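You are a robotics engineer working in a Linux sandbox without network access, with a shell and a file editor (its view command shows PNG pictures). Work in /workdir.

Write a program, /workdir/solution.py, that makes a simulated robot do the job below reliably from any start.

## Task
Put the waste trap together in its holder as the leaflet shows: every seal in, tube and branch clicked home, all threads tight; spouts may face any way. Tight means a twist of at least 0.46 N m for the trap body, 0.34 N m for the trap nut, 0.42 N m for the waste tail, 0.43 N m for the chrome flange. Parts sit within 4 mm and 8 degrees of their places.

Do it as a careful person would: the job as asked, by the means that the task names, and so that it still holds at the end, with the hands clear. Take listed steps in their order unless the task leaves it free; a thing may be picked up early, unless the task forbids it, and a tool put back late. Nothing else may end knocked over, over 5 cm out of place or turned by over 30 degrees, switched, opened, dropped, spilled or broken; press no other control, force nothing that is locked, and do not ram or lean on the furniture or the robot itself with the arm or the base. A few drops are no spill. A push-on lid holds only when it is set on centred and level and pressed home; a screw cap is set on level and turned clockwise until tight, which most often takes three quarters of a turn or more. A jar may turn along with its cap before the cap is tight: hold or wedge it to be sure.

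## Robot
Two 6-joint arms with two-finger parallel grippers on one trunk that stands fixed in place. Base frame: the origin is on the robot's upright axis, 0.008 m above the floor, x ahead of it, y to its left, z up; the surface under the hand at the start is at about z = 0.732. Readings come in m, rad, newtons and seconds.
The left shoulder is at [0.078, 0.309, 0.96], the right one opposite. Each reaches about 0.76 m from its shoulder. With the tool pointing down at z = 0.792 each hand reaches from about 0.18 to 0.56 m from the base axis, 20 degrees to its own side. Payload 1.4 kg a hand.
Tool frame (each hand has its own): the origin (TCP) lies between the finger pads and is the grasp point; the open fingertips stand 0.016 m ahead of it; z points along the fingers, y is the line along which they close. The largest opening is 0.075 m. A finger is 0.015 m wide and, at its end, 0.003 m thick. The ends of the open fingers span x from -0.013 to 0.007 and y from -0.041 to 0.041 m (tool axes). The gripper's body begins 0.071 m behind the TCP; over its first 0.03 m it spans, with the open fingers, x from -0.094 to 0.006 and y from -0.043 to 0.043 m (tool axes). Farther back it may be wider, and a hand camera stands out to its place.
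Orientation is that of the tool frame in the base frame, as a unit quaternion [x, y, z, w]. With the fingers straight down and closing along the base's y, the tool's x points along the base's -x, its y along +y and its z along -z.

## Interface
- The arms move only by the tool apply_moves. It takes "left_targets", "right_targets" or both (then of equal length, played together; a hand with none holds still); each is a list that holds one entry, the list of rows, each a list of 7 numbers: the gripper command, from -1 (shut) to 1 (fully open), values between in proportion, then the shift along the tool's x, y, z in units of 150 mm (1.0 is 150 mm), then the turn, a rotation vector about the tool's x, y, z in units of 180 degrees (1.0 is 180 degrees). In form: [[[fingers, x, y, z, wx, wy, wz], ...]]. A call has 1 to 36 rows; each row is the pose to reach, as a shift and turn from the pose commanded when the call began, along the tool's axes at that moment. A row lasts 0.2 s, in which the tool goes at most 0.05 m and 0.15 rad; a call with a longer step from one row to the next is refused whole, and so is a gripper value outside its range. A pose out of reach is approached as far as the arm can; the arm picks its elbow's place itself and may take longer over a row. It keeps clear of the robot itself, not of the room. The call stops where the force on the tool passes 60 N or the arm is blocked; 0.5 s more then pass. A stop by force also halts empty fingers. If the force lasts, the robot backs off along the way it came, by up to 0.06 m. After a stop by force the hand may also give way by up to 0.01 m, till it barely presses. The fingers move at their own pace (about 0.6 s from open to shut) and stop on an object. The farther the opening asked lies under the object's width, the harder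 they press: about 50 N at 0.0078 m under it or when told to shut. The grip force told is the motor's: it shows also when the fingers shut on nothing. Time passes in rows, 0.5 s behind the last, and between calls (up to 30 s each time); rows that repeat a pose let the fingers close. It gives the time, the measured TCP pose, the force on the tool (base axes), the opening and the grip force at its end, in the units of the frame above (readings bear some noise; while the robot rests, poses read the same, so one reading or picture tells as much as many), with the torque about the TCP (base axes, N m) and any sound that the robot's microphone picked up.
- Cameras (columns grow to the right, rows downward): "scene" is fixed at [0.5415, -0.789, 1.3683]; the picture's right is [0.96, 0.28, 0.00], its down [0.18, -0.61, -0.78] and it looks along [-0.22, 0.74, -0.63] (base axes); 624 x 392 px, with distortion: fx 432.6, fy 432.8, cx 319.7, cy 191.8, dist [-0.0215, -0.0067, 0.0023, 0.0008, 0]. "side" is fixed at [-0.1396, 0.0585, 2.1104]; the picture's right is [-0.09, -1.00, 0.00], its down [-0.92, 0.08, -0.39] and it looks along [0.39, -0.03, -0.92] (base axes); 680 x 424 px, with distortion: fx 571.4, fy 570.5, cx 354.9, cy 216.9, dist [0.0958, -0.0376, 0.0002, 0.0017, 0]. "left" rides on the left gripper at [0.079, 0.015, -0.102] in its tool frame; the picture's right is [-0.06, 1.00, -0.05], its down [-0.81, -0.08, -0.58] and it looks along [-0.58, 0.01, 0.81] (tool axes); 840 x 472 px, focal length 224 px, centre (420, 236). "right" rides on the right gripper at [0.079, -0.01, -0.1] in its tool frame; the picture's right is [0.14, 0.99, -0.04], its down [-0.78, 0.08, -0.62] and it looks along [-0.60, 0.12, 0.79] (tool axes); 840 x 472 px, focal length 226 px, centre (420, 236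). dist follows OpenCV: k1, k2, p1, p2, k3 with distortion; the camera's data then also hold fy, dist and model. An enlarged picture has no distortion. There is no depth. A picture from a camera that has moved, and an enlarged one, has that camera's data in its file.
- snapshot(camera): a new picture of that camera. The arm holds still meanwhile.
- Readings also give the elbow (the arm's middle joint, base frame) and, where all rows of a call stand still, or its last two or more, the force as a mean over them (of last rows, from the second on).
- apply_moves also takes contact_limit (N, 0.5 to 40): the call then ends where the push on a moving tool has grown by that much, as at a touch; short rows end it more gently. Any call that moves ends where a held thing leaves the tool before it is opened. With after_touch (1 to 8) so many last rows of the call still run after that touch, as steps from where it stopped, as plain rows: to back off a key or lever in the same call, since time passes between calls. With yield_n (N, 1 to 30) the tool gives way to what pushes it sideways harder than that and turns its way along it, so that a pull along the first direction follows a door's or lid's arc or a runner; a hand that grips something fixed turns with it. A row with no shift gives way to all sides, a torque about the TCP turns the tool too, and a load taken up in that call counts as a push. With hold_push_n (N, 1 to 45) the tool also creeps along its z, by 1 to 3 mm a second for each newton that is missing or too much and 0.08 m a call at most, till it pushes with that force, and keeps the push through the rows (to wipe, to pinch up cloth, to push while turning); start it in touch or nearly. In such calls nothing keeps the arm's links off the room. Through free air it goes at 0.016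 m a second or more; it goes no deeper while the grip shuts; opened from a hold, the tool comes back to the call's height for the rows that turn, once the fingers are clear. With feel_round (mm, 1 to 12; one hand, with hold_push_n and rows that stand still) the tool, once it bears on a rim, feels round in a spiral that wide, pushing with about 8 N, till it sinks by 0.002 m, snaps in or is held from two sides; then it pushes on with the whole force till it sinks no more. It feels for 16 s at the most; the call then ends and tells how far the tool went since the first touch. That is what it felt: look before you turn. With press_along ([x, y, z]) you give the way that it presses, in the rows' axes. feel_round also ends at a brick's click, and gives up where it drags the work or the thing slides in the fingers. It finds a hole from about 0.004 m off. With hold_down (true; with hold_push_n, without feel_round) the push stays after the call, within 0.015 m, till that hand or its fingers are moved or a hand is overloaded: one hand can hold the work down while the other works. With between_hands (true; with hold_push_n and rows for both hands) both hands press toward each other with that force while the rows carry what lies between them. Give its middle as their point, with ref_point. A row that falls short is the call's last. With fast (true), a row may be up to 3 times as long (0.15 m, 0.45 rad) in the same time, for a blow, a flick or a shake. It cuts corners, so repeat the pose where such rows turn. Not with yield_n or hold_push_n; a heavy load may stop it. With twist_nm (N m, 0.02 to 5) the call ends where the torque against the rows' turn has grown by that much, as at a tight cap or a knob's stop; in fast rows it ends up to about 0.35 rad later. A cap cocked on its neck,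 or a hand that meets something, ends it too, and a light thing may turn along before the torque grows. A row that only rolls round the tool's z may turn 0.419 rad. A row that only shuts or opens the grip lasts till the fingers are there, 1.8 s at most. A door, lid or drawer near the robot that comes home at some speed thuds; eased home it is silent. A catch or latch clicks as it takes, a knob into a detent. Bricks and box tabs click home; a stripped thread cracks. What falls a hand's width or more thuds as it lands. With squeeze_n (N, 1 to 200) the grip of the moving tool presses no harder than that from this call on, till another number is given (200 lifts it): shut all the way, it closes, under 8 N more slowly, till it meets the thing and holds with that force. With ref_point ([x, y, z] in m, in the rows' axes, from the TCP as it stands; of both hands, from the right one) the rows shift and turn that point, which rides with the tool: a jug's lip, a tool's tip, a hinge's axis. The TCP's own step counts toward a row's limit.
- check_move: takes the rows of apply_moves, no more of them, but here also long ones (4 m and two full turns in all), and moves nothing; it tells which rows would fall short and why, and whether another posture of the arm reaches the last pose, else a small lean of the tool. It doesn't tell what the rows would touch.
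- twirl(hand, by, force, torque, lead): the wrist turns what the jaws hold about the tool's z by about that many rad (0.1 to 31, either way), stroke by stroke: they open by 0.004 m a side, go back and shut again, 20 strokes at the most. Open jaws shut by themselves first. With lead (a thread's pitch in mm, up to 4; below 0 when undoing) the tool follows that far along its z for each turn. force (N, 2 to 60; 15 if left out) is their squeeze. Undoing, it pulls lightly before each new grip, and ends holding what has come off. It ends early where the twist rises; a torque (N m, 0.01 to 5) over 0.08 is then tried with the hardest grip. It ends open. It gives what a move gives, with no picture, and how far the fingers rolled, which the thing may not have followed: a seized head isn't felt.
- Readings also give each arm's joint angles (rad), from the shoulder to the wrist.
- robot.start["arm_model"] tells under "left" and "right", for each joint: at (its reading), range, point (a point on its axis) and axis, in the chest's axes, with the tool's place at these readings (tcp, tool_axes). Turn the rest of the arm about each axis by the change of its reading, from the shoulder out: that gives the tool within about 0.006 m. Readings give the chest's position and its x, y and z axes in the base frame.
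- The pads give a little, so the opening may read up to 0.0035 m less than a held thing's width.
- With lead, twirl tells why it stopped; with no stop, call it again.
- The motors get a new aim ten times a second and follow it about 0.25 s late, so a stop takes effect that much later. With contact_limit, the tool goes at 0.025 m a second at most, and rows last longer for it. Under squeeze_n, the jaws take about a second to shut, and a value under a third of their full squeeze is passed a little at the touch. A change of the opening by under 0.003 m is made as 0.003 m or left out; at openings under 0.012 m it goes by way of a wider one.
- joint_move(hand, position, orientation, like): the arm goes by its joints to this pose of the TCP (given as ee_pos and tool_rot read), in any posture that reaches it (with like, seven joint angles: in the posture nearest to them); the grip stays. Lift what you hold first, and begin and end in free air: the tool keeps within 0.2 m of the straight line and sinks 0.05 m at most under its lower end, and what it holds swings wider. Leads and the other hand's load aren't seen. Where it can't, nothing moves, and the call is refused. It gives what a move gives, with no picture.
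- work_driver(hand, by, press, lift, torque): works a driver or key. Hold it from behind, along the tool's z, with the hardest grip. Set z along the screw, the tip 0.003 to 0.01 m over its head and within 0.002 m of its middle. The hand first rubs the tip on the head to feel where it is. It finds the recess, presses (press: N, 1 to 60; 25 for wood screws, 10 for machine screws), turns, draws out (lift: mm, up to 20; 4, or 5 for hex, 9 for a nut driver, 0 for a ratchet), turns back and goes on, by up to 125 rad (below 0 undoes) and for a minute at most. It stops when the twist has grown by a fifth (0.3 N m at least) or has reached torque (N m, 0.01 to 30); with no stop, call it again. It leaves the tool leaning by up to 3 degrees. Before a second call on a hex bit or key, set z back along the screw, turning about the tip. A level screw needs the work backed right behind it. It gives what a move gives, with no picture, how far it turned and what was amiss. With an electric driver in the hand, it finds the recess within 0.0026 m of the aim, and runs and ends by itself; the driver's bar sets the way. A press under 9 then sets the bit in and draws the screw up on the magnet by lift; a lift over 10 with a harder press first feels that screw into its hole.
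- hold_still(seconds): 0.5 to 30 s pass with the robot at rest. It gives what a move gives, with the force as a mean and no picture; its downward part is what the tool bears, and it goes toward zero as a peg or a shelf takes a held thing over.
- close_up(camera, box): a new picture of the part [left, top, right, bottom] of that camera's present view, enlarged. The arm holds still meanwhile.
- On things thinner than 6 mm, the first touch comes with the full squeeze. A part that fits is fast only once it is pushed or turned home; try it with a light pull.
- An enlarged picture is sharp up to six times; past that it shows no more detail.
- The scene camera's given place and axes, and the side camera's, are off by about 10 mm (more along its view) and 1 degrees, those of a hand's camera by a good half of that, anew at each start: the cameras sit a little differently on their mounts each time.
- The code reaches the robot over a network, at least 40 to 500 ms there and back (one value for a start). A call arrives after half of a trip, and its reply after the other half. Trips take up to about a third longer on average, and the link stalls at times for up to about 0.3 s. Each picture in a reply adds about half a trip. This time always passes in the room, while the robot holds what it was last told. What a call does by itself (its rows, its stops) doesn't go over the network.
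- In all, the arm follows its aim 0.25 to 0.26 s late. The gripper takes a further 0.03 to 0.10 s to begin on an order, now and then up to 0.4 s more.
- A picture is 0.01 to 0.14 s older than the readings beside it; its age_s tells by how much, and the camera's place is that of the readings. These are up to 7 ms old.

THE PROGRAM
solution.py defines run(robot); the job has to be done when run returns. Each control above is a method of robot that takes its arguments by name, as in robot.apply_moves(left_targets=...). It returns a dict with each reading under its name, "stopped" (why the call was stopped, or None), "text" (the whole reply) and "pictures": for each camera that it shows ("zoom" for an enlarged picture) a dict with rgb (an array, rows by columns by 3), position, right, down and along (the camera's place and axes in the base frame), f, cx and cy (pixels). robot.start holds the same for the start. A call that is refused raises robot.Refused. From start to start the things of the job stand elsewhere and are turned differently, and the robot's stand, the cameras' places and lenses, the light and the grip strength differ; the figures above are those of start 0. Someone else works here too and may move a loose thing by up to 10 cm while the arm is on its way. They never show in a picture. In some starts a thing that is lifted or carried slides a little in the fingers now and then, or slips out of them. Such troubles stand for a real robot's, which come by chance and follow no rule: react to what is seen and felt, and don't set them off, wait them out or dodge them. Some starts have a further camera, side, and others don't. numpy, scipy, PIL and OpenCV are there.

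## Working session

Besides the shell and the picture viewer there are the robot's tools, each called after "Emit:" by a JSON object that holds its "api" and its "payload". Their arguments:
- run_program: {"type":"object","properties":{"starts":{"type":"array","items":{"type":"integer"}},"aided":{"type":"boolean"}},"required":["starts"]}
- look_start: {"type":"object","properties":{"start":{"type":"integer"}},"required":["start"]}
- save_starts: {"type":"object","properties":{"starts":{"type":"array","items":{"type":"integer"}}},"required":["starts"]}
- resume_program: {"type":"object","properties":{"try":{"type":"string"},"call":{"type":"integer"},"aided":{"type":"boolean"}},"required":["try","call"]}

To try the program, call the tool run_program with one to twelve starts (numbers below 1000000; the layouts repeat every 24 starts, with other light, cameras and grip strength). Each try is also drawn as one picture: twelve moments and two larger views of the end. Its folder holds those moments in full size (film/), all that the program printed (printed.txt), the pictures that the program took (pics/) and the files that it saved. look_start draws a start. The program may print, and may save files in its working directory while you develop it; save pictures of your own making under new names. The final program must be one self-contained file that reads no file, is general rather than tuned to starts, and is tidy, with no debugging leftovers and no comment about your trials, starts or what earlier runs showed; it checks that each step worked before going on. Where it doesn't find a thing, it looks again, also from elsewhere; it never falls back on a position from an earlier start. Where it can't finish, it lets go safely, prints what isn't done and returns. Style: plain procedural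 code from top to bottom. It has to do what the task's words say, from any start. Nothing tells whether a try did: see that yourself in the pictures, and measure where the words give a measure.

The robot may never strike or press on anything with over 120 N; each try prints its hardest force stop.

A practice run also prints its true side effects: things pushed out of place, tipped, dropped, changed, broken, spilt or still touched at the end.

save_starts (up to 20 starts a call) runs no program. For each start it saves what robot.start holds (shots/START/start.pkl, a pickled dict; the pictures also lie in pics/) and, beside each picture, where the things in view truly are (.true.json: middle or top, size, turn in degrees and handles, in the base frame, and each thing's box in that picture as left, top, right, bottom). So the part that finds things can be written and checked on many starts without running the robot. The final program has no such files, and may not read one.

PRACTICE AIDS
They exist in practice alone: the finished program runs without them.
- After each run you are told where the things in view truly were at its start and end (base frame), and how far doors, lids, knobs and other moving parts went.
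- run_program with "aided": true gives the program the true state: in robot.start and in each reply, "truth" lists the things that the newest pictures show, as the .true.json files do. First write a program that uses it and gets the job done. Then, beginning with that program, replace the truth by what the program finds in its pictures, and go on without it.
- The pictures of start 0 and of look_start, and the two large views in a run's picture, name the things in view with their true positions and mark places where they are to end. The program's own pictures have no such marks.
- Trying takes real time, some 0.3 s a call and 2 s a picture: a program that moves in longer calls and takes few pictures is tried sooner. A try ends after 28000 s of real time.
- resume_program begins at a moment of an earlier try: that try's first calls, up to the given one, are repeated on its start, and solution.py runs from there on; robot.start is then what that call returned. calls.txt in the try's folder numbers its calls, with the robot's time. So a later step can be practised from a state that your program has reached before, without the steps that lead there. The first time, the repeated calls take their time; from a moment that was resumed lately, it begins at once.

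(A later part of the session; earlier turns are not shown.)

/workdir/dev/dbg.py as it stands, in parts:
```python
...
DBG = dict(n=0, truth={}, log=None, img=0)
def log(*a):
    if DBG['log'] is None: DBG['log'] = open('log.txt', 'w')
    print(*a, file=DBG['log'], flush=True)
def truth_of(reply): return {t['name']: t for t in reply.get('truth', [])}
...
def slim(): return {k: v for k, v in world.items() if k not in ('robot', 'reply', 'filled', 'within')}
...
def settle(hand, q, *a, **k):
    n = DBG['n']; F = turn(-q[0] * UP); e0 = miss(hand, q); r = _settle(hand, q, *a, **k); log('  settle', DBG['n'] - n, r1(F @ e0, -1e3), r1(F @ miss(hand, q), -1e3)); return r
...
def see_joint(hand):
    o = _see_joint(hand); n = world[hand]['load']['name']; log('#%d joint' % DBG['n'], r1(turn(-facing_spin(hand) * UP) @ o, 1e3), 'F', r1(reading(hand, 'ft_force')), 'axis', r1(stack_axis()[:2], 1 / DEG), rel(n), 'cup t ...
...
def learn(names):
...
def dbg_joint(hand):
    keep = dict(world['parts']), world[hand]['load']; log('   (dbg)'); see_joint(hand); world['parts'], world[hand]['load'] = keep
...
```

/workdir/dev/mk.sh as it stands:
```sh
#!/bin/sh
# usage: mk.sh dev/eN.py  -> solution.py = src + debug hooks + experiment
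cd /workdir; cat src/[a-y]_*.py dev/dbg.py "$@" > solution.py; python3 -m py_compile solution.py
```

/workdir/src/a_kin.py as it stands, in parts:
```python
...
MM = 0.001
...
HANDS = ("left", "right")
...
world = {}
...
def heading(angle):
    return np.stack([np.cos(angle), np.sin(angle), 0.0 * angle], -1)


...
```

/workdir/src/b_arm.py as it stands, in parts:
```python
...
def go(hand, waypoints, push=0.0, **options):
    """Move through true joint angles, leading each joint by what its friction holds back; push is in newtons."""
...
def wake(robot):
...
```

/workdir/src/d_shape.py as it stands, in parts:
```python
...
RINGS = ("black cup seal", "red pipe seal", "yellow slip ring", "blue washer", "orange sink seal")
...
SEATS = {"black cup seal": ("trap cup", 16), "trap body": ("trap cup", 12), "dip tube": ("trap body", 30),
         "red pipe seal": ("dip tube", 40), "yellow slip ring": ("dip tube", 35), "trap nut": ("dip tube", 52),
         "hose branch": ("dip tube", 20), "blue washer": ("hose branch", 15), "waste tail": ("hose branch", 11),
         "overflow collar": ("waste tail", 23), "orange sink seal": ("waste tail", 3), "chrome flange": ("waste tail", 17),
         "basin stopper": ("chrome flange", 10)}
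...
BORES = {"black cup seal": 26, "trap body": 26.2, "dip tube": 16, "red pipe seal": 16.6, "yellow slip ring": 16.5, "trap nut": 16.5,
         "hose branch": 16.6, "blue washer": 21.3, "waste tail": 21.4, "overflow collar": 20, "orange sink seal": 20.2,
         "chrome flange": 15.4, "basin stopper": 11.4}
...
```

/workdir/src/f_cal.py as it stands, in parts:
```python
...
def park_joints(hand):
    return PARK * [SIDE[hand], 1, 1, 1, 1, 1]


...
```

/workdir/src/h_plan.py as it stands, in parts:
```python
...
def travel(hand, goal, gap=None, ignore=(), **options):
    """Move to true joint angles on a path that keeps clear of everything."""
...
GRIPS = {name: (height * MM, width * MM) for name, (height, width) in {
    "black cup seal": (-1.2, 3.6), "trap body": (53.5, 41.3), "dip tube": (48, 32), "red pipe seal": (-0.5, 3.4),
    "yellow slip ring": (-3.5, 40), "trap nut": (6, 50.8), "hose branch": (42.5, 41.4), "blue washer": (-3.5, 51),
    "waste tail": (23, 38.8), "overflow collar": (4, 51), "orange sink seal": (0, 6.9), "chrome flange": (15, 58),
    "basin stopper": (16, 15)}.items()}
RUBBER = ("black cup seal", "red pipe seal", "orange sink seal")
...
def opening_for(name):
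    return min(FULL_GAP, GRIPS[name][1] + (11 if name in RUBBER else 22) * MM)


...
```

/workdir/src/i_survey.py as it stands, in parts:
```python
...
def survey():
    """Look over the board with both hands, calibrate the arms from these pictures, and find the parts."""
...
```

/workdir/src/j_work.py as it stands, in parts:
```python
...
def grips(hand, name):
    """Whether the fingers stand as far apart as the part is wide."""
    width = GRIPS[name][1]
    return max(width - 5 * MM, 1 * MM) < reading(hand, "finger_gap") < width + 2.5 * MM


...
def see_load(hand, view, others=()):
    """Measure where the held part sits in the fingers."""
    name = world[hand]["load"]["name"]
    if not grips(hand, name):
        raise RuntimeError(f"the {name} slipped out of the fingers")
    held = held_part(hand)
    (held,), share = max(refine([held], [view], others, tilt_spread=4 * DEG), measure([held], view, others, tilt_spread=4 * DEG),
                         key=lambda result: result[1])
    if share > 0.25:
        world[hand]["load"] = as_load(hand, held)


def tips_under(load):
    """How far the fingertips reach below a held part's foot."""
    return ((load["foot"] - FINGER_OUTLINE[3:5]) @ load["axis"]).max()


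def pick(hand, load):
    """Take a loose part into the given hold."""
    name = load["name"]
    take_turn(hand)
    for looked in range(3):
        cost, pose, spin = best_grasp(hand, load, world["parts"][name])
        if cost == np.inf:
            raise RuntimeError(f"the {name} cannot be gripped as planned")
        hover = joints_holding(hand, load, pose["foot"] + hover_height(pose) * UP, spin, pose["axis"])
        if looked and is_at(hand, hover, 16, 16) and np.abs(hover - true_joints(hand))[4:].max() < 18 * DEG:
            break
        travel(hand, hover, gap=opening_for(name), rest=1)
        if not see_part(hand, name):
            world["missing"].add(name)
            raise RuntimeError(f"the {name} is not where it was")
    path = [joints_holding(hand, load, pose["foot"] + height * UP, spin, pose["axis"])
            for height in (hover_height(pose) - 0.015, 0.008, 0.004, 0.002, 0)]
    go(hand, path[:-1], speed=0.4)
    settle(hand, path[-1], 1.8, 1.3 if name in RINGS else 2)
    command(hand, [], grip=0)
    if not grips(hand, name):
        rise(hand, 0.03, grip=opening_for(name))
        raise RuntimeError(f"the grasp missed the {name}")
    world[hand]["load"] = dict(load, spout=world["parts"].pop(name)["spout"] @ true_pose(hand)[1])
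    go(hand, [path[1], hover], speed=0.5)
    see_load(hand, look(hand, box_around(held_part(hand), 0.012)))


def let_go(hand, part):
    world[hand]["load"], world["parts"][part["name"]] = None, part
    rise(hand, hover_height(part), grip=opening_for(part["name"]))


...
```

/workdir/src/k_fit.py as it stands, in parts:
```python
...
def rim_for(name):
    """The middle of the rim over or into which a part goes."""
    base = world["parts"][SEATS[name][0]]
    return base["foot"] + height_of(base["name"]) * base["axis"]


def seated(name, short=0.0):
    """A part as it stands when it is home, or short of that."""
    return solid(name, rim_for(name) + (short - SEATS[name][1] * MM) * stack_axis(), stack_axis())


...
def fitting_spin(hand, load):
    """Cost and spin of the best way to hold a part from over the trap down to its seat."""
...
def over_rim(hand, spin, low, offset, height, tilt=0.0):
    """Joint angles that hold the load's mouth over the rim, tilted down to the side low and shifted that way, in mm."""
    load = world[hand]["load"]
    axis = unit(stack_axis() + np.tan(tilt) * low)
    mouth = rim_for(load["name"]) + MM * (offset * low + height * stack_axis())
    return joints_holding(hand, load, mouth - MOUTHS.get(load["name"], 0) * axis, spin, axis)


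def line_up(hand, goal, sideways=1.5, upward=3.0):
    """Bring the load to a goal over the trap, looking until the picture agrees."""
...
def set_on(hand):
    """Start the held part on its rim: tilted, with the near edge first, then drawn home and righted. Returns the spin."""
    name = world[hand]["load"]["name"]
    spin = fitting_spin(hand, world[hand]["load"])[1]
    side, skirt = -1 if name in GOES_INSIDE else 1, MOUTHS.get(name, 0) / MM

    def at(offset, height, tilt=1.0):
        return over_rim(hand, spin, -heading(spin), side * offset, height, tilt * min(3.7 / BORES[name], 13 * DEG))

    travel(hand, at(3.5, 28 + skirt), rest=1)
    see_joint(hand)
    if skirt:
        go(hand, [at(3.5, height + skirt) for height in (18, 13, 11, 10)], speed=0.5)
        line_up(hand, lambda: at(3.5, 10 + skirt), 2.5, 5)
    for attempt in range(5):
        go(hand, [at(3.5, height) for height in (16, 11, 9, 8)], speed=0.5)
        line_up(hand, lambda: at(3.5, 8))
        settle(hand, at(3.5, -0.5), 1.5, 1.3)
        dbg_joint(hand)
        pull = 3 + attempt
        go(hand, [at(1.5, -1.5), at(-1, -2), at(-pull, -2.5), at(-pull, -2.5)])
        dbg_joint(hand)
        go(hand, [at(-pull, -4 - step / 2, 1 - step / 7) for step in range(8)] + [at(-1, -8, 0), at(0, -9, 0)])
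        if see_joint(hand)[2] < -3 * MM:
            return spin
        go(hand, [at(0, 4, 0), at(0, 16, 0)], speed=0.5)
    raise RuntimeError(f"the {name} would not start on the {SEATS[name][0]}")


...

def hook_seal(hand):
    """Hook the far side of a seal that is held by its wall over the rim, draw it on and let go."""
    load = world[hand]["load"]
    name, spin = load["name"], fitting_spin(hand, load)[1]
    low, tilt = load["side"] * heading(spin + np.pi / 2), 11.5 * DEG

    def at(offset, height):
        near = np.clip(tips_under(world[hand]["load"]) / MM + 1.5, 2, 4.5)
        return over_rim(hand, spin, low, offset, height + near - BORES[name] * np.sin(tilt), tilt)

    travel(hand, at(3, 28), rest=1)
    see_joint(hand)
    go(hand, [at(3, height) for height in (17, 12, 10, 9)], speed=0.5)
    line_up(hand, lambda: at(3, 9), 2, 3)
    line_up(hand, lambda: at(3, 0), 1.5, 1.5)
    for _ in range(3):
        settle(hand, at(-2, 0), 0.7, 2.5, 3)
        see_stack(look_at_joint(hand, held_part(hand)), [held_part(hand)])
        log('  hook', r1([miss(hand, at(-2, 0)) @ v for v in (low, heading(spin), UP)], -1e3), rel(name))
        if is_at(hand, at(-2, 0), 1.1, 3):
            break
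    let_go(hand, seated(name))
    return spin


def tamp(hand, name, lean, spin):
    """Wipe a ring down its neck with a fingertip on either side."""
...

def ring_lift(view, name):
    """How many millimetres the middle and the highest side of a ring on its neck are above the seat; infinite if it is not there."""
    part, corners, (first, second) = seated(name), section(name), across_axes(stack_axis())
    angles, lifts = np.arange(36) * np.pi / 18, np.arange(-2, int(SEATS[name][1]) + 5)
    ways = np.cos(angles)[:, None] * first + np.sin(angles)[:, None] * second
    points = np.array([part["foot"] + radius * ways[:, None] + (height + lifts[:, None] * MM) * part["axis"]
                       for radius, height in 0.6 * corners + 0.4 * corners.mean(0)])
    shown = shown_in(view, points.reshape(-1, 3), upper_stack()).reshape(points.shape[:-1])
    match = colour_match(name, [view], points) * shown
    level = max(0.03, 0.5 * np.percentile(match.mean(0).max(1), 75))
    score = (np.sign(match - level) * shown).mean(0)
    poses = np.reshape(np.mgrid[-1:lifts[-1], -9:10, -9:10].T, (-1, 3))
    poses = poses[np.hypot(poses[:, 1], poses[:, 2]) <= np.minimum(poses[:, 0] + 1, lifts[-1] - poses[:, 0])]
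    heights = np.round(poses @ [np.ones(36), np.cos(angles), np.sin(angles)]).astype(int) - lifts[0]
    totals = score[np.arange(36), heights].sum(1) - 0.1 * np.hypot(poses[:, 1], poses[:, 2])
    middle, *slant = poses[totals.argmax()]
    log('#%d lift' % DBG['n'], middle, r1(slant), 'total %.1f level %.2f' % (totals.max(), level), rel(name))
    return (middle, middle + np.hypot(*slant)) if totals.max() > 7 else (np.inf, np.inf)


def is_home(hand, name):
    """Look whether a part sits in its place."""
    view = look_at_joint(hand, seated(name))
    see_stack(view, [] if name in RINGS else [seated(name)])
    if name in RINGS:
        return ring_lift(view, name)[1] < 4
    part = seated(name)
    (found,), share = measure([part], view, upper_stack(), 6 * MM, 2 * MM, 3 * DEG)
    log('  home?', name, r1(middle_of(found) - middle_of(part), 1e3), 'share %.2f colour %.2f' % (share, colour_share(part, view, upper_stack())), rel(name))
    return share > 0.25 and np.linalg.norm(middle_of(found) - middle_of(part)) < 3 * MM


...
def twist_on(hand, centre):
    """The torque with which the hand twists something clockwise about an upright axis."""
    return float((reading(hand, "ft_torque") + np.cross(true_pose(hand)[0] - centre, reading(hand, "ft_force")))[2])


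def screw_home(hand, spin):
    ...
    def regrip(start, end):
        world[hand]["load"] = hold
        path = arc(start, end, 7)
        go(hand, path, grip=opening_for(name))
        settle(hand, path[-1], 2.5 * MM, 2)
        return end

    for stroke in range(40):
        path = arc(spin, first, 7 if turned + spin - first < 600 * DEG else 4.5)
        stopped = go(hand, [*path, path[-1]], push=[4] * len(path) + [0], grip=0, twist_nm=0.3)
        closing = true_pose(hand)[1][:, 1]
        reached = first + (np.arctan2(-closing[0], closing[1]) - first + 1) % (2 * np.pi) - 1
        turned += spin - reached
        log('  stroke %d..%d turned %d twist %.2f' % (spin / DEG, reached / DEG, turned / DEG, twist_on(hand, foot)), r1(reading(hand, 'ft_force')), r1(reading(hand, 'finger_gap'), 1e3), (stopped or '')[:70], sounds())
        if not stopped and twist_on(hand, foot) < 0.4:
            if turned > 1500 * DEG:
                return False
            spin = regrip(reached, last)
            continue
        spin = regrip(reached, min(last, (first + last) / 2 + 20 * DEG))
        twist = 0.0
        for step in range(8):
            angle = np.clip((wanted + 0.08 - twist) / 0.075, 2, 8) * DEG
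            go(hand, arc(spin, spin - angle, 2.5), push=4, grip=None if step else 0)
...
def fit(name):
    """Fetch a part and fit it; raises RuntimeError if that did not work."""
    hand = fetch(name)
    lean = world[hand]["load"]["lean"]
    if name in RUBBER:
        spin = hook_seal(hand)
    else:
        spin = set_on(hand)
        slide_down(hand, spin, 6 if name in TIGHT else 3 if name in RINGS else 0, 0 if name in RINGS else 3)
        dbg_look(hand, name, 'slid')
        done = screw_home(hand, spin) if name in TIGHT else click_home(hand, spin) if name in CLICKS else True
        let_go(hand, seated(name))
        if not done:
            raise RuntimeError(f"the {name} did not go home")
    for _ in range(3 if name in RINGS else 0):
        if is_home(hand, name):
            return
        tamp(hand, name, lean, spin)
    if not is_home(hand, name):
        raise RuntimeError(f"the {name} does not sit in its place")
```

View /workdir/dev/a.png

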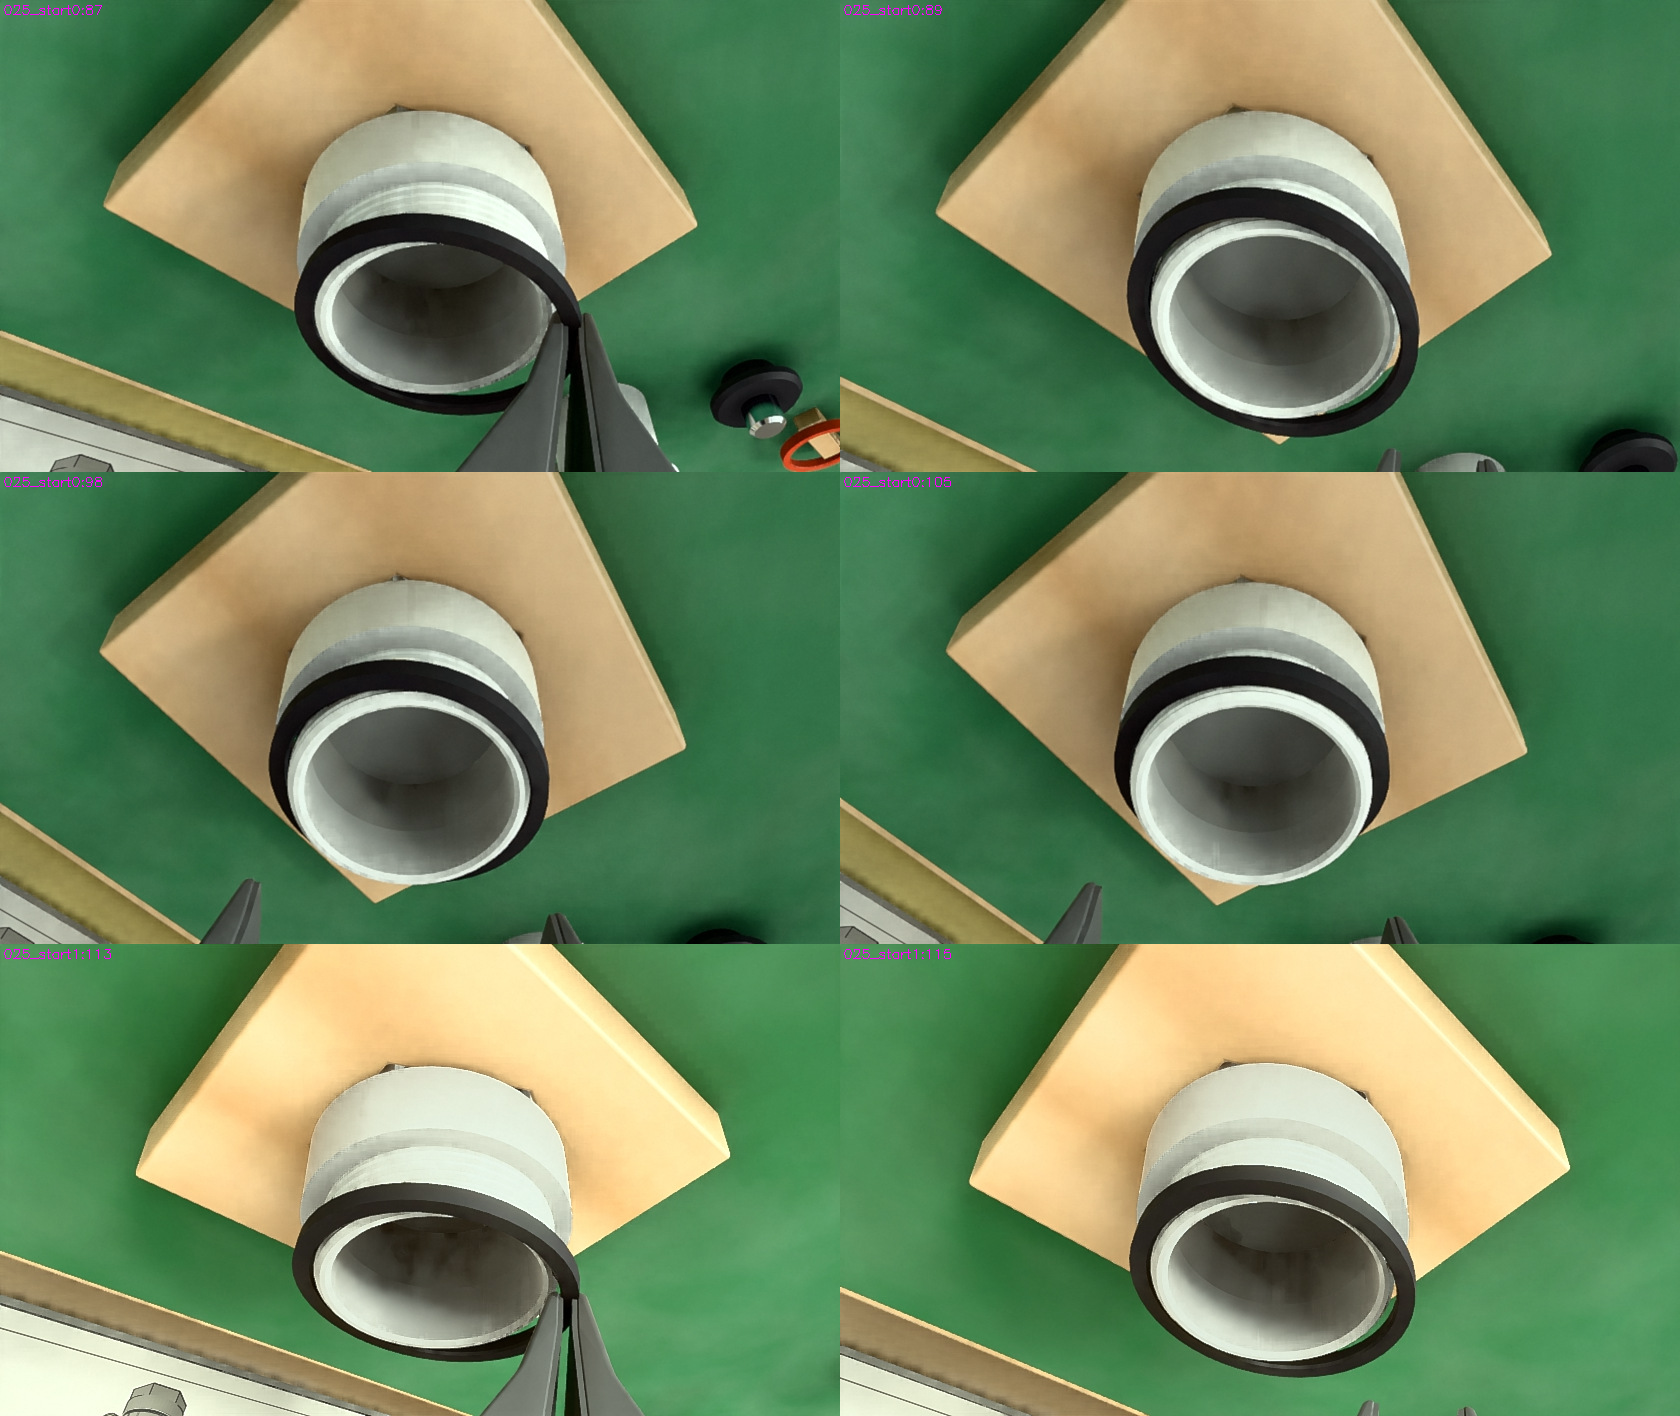

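```bash
cd /workdir && grep -l feel_round runs/*/solution.py dev/*.py; grep -l twirl runs/*/solution.py dev/*.py; ls runs | tr '\n' ' '; cat runs/022_start0/log.txt | cut -c1-190 | head -60; cat dev/e9.py
```

```text
003_start0 005_start0 006_start0 006_start2 007_start0 007_start16 008_start0 008_start1 008_start10 008_start11 008_start2 008_start3 008_start4 008_start5 008_start6 008_start7 008_start8 008_start9 009_start0 010_start0 011_start0 012_start0 013_start0 014_start0 015_start0 016_start0 017_start0 017_start1 017_start2 018_start0 019_start1 020_start0 021_start0 022_start0 023_start0 024_start0 025_start0 025_start1 025_start2 025_start3 025_start5 026_start0 026_start3 027_start0 027_start1 027_start2 027_start3 027_start5   measure 72 black cup seal moved [0.0, 0.0, -0.1] tilt [-0.3, -0.0] share 0.80
  measure 72 trap cup moved [-1.1, 1.2, -3.0] tilt [0.3, -0.3] share 0.63
black cup seal TRUE [3.0, -4.0, 69.0] yaw -135.0 tilt 1 EST [3.5, -3.9, 70.7]
tip below 1.758560030374075
  settle 1 [-0.1, 1.5, 2.7] [-0.5, 0.1, 1.0]
#75 pulled r p [-16.1, 19.1, 73.7] a-q [0.4, -0.1, 0.6, -0.2, -0.3, 0.4] F [0.0, 0.4, 0.2] Tz 0.0 g 3.0 50.1  
  measure 76 black cup seal moved [-0.1, -0.0, 0.1] tilt [5.6, -8.4] share 0.75
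black cup seal TRUE [1.0, 1.0, 47.0] yaw -134.0 tilt 9 EST [0.9, 2.0, 54.1]
  measure 79 black cup seal moved [1.1, -0.3, -2.5] tilt [-1.2, 2.6] share 0.43
black cup seal TRUE [1.0, 1.0, 47.0] yaw -134.0 tilt 9
CHECKPOINT 79 seal placed
trap body 0.07786745788339373 right 14.999999999999998 0
  measure 81 trap body moved [0.1, 1.1, -2.1] tilt [0.2, -0.2] share 0.67
  settle 1 [-1.8, 0.1, 1.3] [0.9, 0.0, -0.8]
#85 picked r p [-15.6, -89.0, 115.2] a-q [0.1, -1.3, -0.8, 0.4, 0.0, 0.2] F [0.3, -1.4, -0.6] Tz 0.02 g 40.0 49.9  
  measure 86 trap body moved [-0.8, 0.6, 0.3] tilt [1.0, -0.2] share 0.74
trap body TRUE [-16.8, -88.6, 44.0] yaw -47.0 tilt 1 EST [-15.5, -88.8, 46.4]
CHECKPOINT 86 picked trap body
  measure 88 trap body moved [-0.1, -0.1, 0.1] tilt [0.4, 0.0] share 0.70
  measure 88 black cup seal moved [0.1, 0.1, 1.6] tilt [-0.1, -0.4] share 0.54
trap body TRUE [-3.5, -1.2, 67.0] yaw 1.0 tilt 0 EST [-2.9, -1.4, 66.3]
  settle 3 [-3.5, -1.8, -9.9] [0.8, 0.6, 0.2]
#93 phase r p [-15.8, -9.1, 117.6] a-q [-0.1, 0.4, 0.7, -1.1, -0.0, 0.0] F [-0.2, 0.4, 1.8] Tz 0.0 g 39.7 50.3  
  measure 94 trap body moved [0.0, 0.0, -0.1] tilt [-6.8, -4.9] share 0.69
trap body TRUE [-11.5, -7.2, 44.0] yaw 1.0 tilt 8 EST [-7.0, -2.4, 49.7]
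#95 phase r p [-12.7, -6.6, 116.7] a-q [-0.0, 1.2, -0.8, -1.0, -0.1, 0.0] F [-1.1, -0.1, -0.2] Tz 0.02 g 39.7 50.2  
  measure 96 trap body moved [0.0, 0.0, -0.1] tilt [-6.4, -4.5] share 0.70
trap body TRUE [-8.5, -5.2, 44.0] yaw 1.0 tilt 8 EST [-4.3, -0.3, 48.7]
#97 phase r p [-1.1, -0.2, 115.7] a-q [0.0, 0.7, 0.3, -0.6, -0.3, 0.1] F [-2.6, -2.3, 0.2] Tz -0.02 g 39.7 49.7  
  measure 98 trap body moved [0.0, 0.0, -0.1] tilt [0.1, 0.0] share 0.75
trap body TRUE [-0.5, -0.2, 48.0] yaw 1.0 tilt 0 EST [-0.5, 0.6, 46.9]
CHECKPOINT 98 body on
#99 press 6 r p [-2.1, -0.2, 112.5] a-q [-0.0, 2.6, 1.3, 1.5, -0.0, -0.0] F [0.6, -1.0, 6.2] Tz -0.02 g 39.7 50.0  
  measure 100 trap body moved [-0.0, 0.0, -0.1] tilt [0.4, 0.1] share 0.74
trap body TRUE [-0.5, -0.2, 46.0] yaw 1.0 tilt 0 EST [-1.8, 0.5, 43.7]
def run(robot):
    wake(robot); rng = np.random.default_rng(1); rec = []
    for hand in HANDS: go(hand, [park_joints(hand)], gap=0.05)
    for hand, x, lean in (('left', .42, 15), ('right', .58, 30)):
        at = lambda d: joints_for(hand, np.array([x, .2 * SIDE[hand], .89]) + d, tool_axes(0, lean * DEG))
        go(hand, [at(.07 * UP), at(0)])
        q = at(0); lever = np.linalg.norm(arm_at(hand, q + 1e-5 * np.eye(6))[0] - arm_at(hand, q)[0], axis=1) / 1e-5
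        snap = lambda: (world[hand]['aim'].copy(), read_joints(hand), np.delete(reading(hand, 'joint angles'), 2), reading(hand, 'ee_pos'))
        for j in (4, 3, 0, 2, 1):
            for k in range(18):
                step = rng.uniform(.3, 4.5) * MM / lever[j] * (1, 1, -1, -1, 1, -1)[k % 6]
                before = snap(); d = np.zeros(6); d[j] = np.sign(step) * JOINT_LAG[j] - world[hand]['lead'][j]
                e = np.eye(6)[j] * step; mode = (k // 6) % 3
                command(hand, [world[hand]['aim'] + d + s * e for s in ((1,), (.5, 1), (.25, .5, .75, 1))[mode]])
                rec.append((hand, j, mode, step, lever[j], before, snap()))
        command(hand, [at(.07 * UP), park_joints(hand)])
    pickle.dump(rec, open('fr.pkl', 'wb'))
```

```bash
cd /workdir && mkdir -p dev/sv && for s in 0 1 2 3 5; do cp runs/027_start$s/ck63.pkl dev/sv/$s.pkl; done && python3 - <<'E'
import re
p='src/k_fit.py'; s=open(p).read()
a=s.index('def hook_seal'); b=s.index('def ring_lift')
s=s[:a]+'''def hook_seal(hand):
    """Hook the far side of a seal that is held by its wall over the rim, draw it on and let go."""
    load = world[hand]["load"]
    name, spin = load["name"], fitting_spin(hand, load)[1]
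    low = load["side"] * heading(spin + np.pi / 2)

    def at(offset, near, far):
        return over_rim(hand, spin, low, offset, (near + far) / 2, (near - far) / (2 * BORES[name]))

    travel(hand, at(3, 31, 25), rest=1)
    see_joint(hand)
    go(hand, [at(3, height + 3, height - 3) for height in (15, 10, 8, 7)], speed=0.5)
    line_up(hand, lambda: at(3, 10, 4), 2, 3)
    line_up(hand, lambda: at(3, 2.5, -3.5), 1.5, 1.5)
    near = max(tips_under(world[hand]["load"]) / MM - 0.5, -SEATS[name][1])
    far = -min(4, SEATS[name][1])
    go(hand, [at(1.5, 2.3, -3.7), at(0, 2, -4), at(-1.5, 2, -4), at(-1.5, (2 + near) / 2, far), at(-1.5, near, far)])
    dbg_joint(hand)
    settle(hand, at(-0.3, near, far), 1.5, 1.2, 2)
    log('  hook near %.1f' % near)
    dbg_joint(hand)
    let_go(hand, seated(name))
    return spin


'''+s[b:]
s=s.replace('''        if see_joint(hand)[2] < -3 * MM:
            return spin
''','''        rim = rim_for(name)
        if (see_joint(hand) + rim_for(name) - rim)[2] < -3.5 * MM:
            return spin
''')
s=s.replace('''        if not stopped and twist_on(hand, foot) < 0.4:
''','''        if not grips(hand, name):
            return False
        if not stopped and twist_on(hand, foot) < 0.4:
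''')
s=s.replace("settle(hand, path[-1], 2.5 * MM, 2)","settle(hand, path[-1], 2.5, 2.5, 2)")
a=s.index('    for _ in range(3 if name in RINGS else 0):'); b=s.index('    if not is_home(hand, name):\n        raise')
s=s[:a]+s[b:]
s=s.replace("    lean = world[hand][\"load\"][\"lean\"]\n    if name in RUBBER","    if name in RUBBER")
s=s.replace("return ring_lift(view, name)[1] < 4","return ring_lift(view, name)[1] < SEATS[name][1] + 4")
open(p,'w').write(s)
p='src/h_plan.py'; s=open(p).read()
s=s.replace('"black cup seal": (-1.2, 3.6)','"black cup seal": (0, 3.6)').replace('"red pipe seal": (-0.5, 3.4)','"red pipe seal": (0.5, 3.4)').replace('"orange sink seal": (0, 6.9)','"orange sink seal": (1.5, 6.9)')
open(p,'w').write(s)
p='src/j_work.py'; s=open(p).read()
s=s.replace("settle(hand, path[-1], 1.8, 1.3 if name in RINGS else 2)","settle(hand, path[-1], 1.8, 0.8 if name in RUBBER else 1.5, 5)")
open(p,'w').write(s)
E
cat >> dev/dbg.py <<'E'
def begin(robot):
    s = int(os.getcwd().split('start')[-1]); wake(robot); DBG['truth'].update(truth_of(robot.start)); f = '/workdir/dev/sv/%d.pkl' % s
    if os.path.exists(f):
        w = pickle.load(open(f, 'rb'))[1]; world.update({k: w[k] for k in ('board', 'parts', 'bars')})
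        for h in HANDS: world[h]['fit'] = w[h]['fit']; go(h, [park_joints(h)], gap=.05)
    else:
        survey(); pickle.dump((0, slim()), open('sv.pkl', 'wb'))
    log('BEGIN', time.strftime('%H:%M:%S')); return s
E
cat > dev/e10.py <<'E'
def run(robot):
    DBG.update(max=650, verbose=0)
    s = begin(robot)
    learn([n for n in SEATS if s in (0, 2, 3) or n not in RUBBER])
E
python3 dev/mock.py 0 && sh dev/mk.sh dev/e10.py
```

```text
ERR the orange sink seal does not sit in its place
0 total 696 372 120 ['black 20s 18c 8p cpu0', 'trap 105s 38c 9p cpu1', 'dip 63s 45c 13p cpu3', 'red 23s 19c 8p cpu0', 'yellow 28s 22c 9p cpu0', 'trap 108s 40c 10p cpu1', 'hose 31s 25c 10p cpu1', 'blue 27s 22c 9p cpu0', 'waste 111s 42c 9p cpu1', 'overflow 28s 22c 9p cpu0', 'orange 18s 18c 8p cpu0', 'chrome 105s 39c 9p cpu1', 'basin 22s 21c 9p cpu1']
```

Emit:
{"api": "run_program", "payload": {"starts": [0,1,2,3,5], "aided": true}}

```text
start 0: the program ran to its end; ended at 607 s after 388 calls; force stops 0; side effects: none; picture: runs/028_start0/film.png
truly, at the start (base frame, m): black cup seal middle [0.354, 0.116, 0.753], turned -95.0 degrees; red pipe seal middle [0.469, 0.196, 0.753], turned -106.0 degrees; yellow slip ring middle [0.292, -0.231, 0.753], turned -83.0 degrees; blue washer middle [0.368, -0.338, 0.753], turned 91.0 degrees; overflow collar middle [0.471, -0.38, 0.753], turned -71.0 degrees; orange sink seal middle [0.379, 0.215, 0.754], turned -108.0 degrees; basin stopper middle [0.462, 0.126, 0.757], turned 157.0 degrees; trap body middle [0.453, -0.124, 0.775], turned -47.0 degrees; dip tube middle [0.563, 0.231, 0.759], turned -1.0 degrees; trap nut middle [0.309, -0.168, 0.755], turned -14.0 degrees; hose branch middle [0.526, 0.086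, 0.771], turned -9.0 degrees; waste tail middle [0.463, 0.345, 0.764], turned -130.0 degrees; chrome flange middle [0.352, -0.079, 0.757], turned 10.0 degrees; trap cup middle [0.459, -0.029, 0.769], turned -101.0 degrees; green work board middle [0.417, -0.021, 0.745], turned -101.0 degrees; numbered head middle [0.643, 0.528, 0.841], turned -101.0 degrees
truly, at the end (base frame, m): black cup seal middle [0.459, -0.03, 0.781], turned -136.0 degrees; red pipe seal middle [0.459, -0.029, 0.85], turned -63.0 degrees; yellow slip ring middle [0.459, -0.03, 0.855], turned -125.0 degrees; blue washer middle [0.347, -0.269, 0.745], turned 61.0 degrees; overflow collar middle [0.471, -0.38, 0.753], turned -71.0 degrees; orange sink seal middle [0.379, 0.215, 0.754], turned -108.0 degrees; basin stopper middle [0.462, 0.126, 0.757], turned 157.0 degrees; trap body middle [0.45, -0.023, 0.815], turned 143.0 degrees; dip tube middle [0.459, -0.03, 0.856], turned 56.0 degrees; trap nut middle [0.459, -0.029, 0.849], turned 151.0 degrees; hose branch middle [0.469, -0.035, 0.903], turned -26.0 degrees; waste tail middle [0.463, 0.345, 0.764], turned -130.0 degrees; chrome flange middle [0.352, -0.079, 0.757], turned 10.0 degrees; trap cup middle [0.459, -0.03, 0.769], turned -101.0 degrees; green work board middle [0.418, -0.021, 0.745], turned -101.0 degrees; leaflet middle [0.711, -0.079, 0.865], turned -100.0 degrees

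start 1: the program ran to its end; ended at 266 s after 142 calls; force stops 0; side effects: none; picture: runs/028_start1/film.png
truly, at the start (base frame, m): black cup seal middle [0.468, 0.067, 0.757], turned -88.0 degrees; red pipe seal middle [0.575, 0.152, 0.757], turned -90.0 degrees; yellow slip ring middle [0.414, -0.285, 0.757], turned 69.0 degrees; blue washer middle [0.5, -0.389, 0.757], turned 98.0 degrees; overflow collar middle [0.577, -0.43, 0.757], turned -177.0 degrees; orange sink seal middle [0.478, 0.164, 0.758], turned -114.0 degrees; basin stopper middle [0.664, 0.26, 0.761], turned -2.0 degrees; trap body middle [0.398, 0.0, 0.779], turned 30.0 degrees; dip tube middle [0.725, 0.091, 0.763], turned -132.0 degrees; trap nut middle [0.577, -0.224, 0.759], turned -39.0 degrees; hose branch middle [0.406, -0.149, 0.775], turned -70.0 degrees; waste tail middle [0.546, 0.283, 0.768], turned -39.0 degrees; chrome flange middle [0.342, -0.351, 0.761], turned -30.0 degrees; green work board middle [0.535, -0.071, 0.749], turned -98.0 degrees; trap cup middle [0.577, -0.078, 0.773], turned -98.0 degrees
truly, at the end (base frame, m): black cup seal middle [0.468, 0.067, 0.757], turned -88.0 degrees; red pipe seal middle [0.574, 0.152, 0.757], turned -90.0 degrees; yellow slip ring middle [0.414, -0.285, 0.757], turned 69.0 degrees; blue washer middle [0.5, -0.389, 0.757], turned 98.0 degrees; overflow collar middle [0.577, -0.43, 0.757], turned -177.0 degrees; orange sink seal middle [0.478, 0.164, 0.758], turned -114.0 degrees; basin stopper middle [0.664, 0.26, 0.761], turned -2.0 degrees; trap body middle [0.565, -0.08, 0.819], turned -170.0 degrees; dip tube middle [0.576, -0.078, 0.86], turned -147.0 degrees; trap nut middle [0.577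, -0.224, 0.759], turned -39.0 degrees; hose branch middle [0.406, -0.149, 0.775], turned -70.0 degrees; waste tail middle [0.546, 0.283, 0.768], turned -39.0 degrees; chrome flange middle [0.342, -0.351, 0.761], turned -30.0 degrees; green work board middle [0.534, -0.071, 0.749], turned -98.0 degrees; trap cup middle [0.576, -0.078, 0.773], turned -98.0 degrees

start 2: the program ran to its end; ended at 128 s after 121 calls; force stops 0; side effects: st body is still touched; picture: runs/028_start2/film.png
truly, at the start (base frame, m): black cup seal middle [0.288, 0.15, 0.752], turned -68.0 degrees; red pipe seal middle [0.369, -0.192, 0.754], turned -83.0 degrees; yellow slip ring middle [0.361, 0.271, 0.752], turned 104.0 degrees; blue washer middle [0.485, -0.26, 0.752], turned 115.0 degrees; overflow collar middle [0.554, 0.019, 0.752], turned 3.0 degrees; orange sink seal middle [0.271, 0.249, 0.753], turned -65.0 degrees; basin stopper middle [0.346, 0.323, 0.756], turned 172.0 degrees; trap body middle [0.444, -0.068, 0.775], turned 38.0 degrees; dip tube middle [0.421, 0.227, 0.758], turned -69.0 degrees; trap nut middle [0.486, -0.149, 0.754], turned 29.0 degrees; hose branch middle [0.483, 0.36, 0.77], turned -131.0 degrees; waste tail middle [0.36, 0.169, 0.763], turned -79.0 degrees; chrome flange middle [0.284, 0.056, 0.756], turned 3.0 degrees; trap cup middle [0.447, 0.058, 0.768], turned -77.0 degrees; green work board middle [0.405, 0.049, 0.745], turned -77.0 degrees; leaflet middle [0.696, 0.074, 0.864], turned -78.0 degrees
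truly, at the end (base frame, m): black cup seal middle [0.449, 0.06, 0.79], turned -34.0 degrees; red pipe seal middle [0.369, -0.193, 0.754], turned -83.0 degrees; yellow slip ring middle [0.361, 0.27, 0.752], turned 104.0 degrees; blue washer middle [0.485, -0.261, 0.752], turned 115.0 degrees; overflow collar middle [0.554, 0.019, 0.752], turned 3.0 degrees; orange sink seal middle [0.271, 0.248, 0.753], turned -65.0 degrees; basin stopper middle [0.346, 0.323, 0.756], turned 172.0 degrees; trap body middle [0.452, 0.066, 0.842], turned 36.0 degrees; dip tube middle [0.42, 0.235, 0.758], turned 95.0 degrees; trap nut middle [0.486, -0.149, 0.754], turned 29.0 degrees; hose branch middle [0.483, 0.359, 0.77], turned -131.0 degrees; waste tail middle [0.36, 0.169, 0.763], turned -79.0 degrees; chrome flange middle [0.284, 0.056, 0.756], turned 3.0 degrees; trap cup middle [0.446, 0.058, 0.768], turned -77.0 degrees; green work board middle [0.405, 0.048, 0.745], turned -77.0 degrees; leaflet middle [0.696, 0.074, 0.864], turned -78.0 degrees

start 3: the program ran to its end; ended at 549 s after 398 calls; force stops 0; side effects: none; picture: runs/028_start3/film.png
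truly, at the start (base frame, m): black cup seal middle [0.462, 0.212, 0.77], turned -91.0 degrees; red pipe seal middle [0.413, -0.141, 0.77], turned 76.0 degrees; yellow slip ring middle [0.574, 0.294, 0.77], turned 53.0 degrees; blue washer middle [0.48, 0.309, 0.77], turned -126.0 degrees; overflow collar middle [0.611, -0.23, 0.77], turned -174.0 degrees; orange sink seal middle [0.493, -0.242, 0.771], turned -115.0 degrees; basin stopper middle [0.507, 0.4, 0.774], turned 60.0 degrees; trap body middle [0.502, -0.088, 0.792], turned -98.0 degrees; dip tube middle [0.673, 0.227, 0.776], turned -116.0 degrees; trap nut middle [0.354, -0.252, 0.772], turned 63.0 degrees; hose branch middle [0.648, 0.365, 0.788], turned 107.0 degrees; waste tail middle [0.638, 0.161, 0.781], turned 11.0 degrees; chrome flange middle [0.449, 0.038, 0.774], turned -177.0 degrees; green work board middle [0.533, 0.075, 0.762], turned -99.0 degrees; trap cup middle [0.575, 0.068, 0.786], turned -99.0 degrees
truly, at the end (base frame, m): black cup seal middle [0.57, 0.071, 0.803], turned -55.0 degrees; red pipe seal middle [0.558, 0.078, 0.871], turned 107.0 degrees; yellow slip ring middle [0.557, 0.079, 0.876], turned -52.0 degrees; blue washer middle [0.48, 0.309, 0.77], turned -126.0 degrees; overflow collar middle [0.611, -0.23, 0.77], turned -174.0 degrees; orange sink seal middle [0.493, -0.242, 0.771], turned -115.0 degrees; basin stopper middle [0.507, 0.401, 0.774], turned 60.0 degrees; trap body middle [0.564, 0.086, 0.836], turned 88.0 degrees; dip tube middle [0.557, 0.079, 0.877], turned -157.0 degrees; trap nut middle [0.558, 0.078, 0.87], turned -70.0 degrees; hose branch middle [0.648, 0.365, 0.788], turned 107.0 degrees; waste tail middle [0.638, 0.161, 0.781], turned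 11.0 degrees; chrome flange middle [0.449, 0.038, 0.774], turned -177.0 degrees; trap cup middle [0.572, 0.07, 0.792], turned -99.0 degrees; green work board middle [0.533, 0.075, 0.762], turned -99.0 degrees; leaflet middle [0.824, 0.033, 0.882], turned -99.0 degrees

start 5: the program ran to its end; ended at 701 s after 418 calls; force stops 0; side effects: none; picture: runs/028_start5/film.png
truly, at the start (base frame, m): black cup seal middle [0.415, 0.199, 0.752], turned -81.0 degrees; red pipe seal middle [0.462, -0.151, 0.753], turned 96.0 degrees; yellow slip ring middle [0.499, 0.311, 0.752], turned 96.0 degrees; blue washer middle [0.573, -0.23, 0.752], turned 94.0 degrees; overflow collar middle [0.678, -0.193, 0.752], turned 26.0 degrees; orange sink seal middle [0.402, 0.298, 0.753], turned 104.0 degrees; basin stopper middle [0.586, 0.442, 0.756], turned -57.0 degrees; trap body middle [0.572, -0.059, 0.775], turned 152.0 degrees; dip tube middle [0.587, 0.313, 0.758], turned -162.0 degrees; trap nut middle [0.43, 0.067, 0.754], turned 21.0 degrees; hose branch middle [0.493, 0.432, 0.77], turned -127.0 degrees; waste tail middle [0.647, 0.245, 0.763], turned -48.0 degrees; chrome flange middle [0.435, -0.22, 0.756], turned 139.0 degrees; green work board middle [0.521, 0.086, 0.745], turned -83.0 degrees; trap cup middle [0.563, 0.091, 0.768], turned -83.0 degrees
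truly, at the end (base frame, m): black cup seal middle [0.412, 0.199, 0.752], turned -81.0 degrees; red pipe seal middle [0.455, -0.152, 0.753], turned 95.0 degrees; yellow slip ring middle [0.576, 0.091, 0.853], turned 105.0 degrees; blue washer middle [0.593, 0.097, 0.919], turned -36.0 degrees; overflow collar middle [0.671, -0.195, 0.752], turned 26.0 degrees; orange sink seal middle [0.4, 0.298, 0.753], turned 104.0 degrees; basin stopper middle [0.584, 0.44, 0.756], turned -58.0 degrees; trap body middle [0.58, 0.087, 0.817], turned -17.0 degrees; dip tube middle [0.577, 0.091, 0.859], turned -99.0 degrees; trap nut middle [0.575, 0.091, 0.852], turned -155.0 degrees; hose branch middle [0.599, 0.099, 0.903], turned 22.0 degrees; waste tail middle [0.6, 0.101, 0.947], turned 80.0 degrees; chrome flange middle [0.428, -0.22, 0.756], turned 138.0 degrees; trap cup middle [0.562, 0.09, 0.773], turned -83.0 degrees; green work board middle [0.516, 0.085, 0.745], turned -83.0 degrees; leaflet middle [0.819, 0.122, 0.865], turned -82.0 degrees
```

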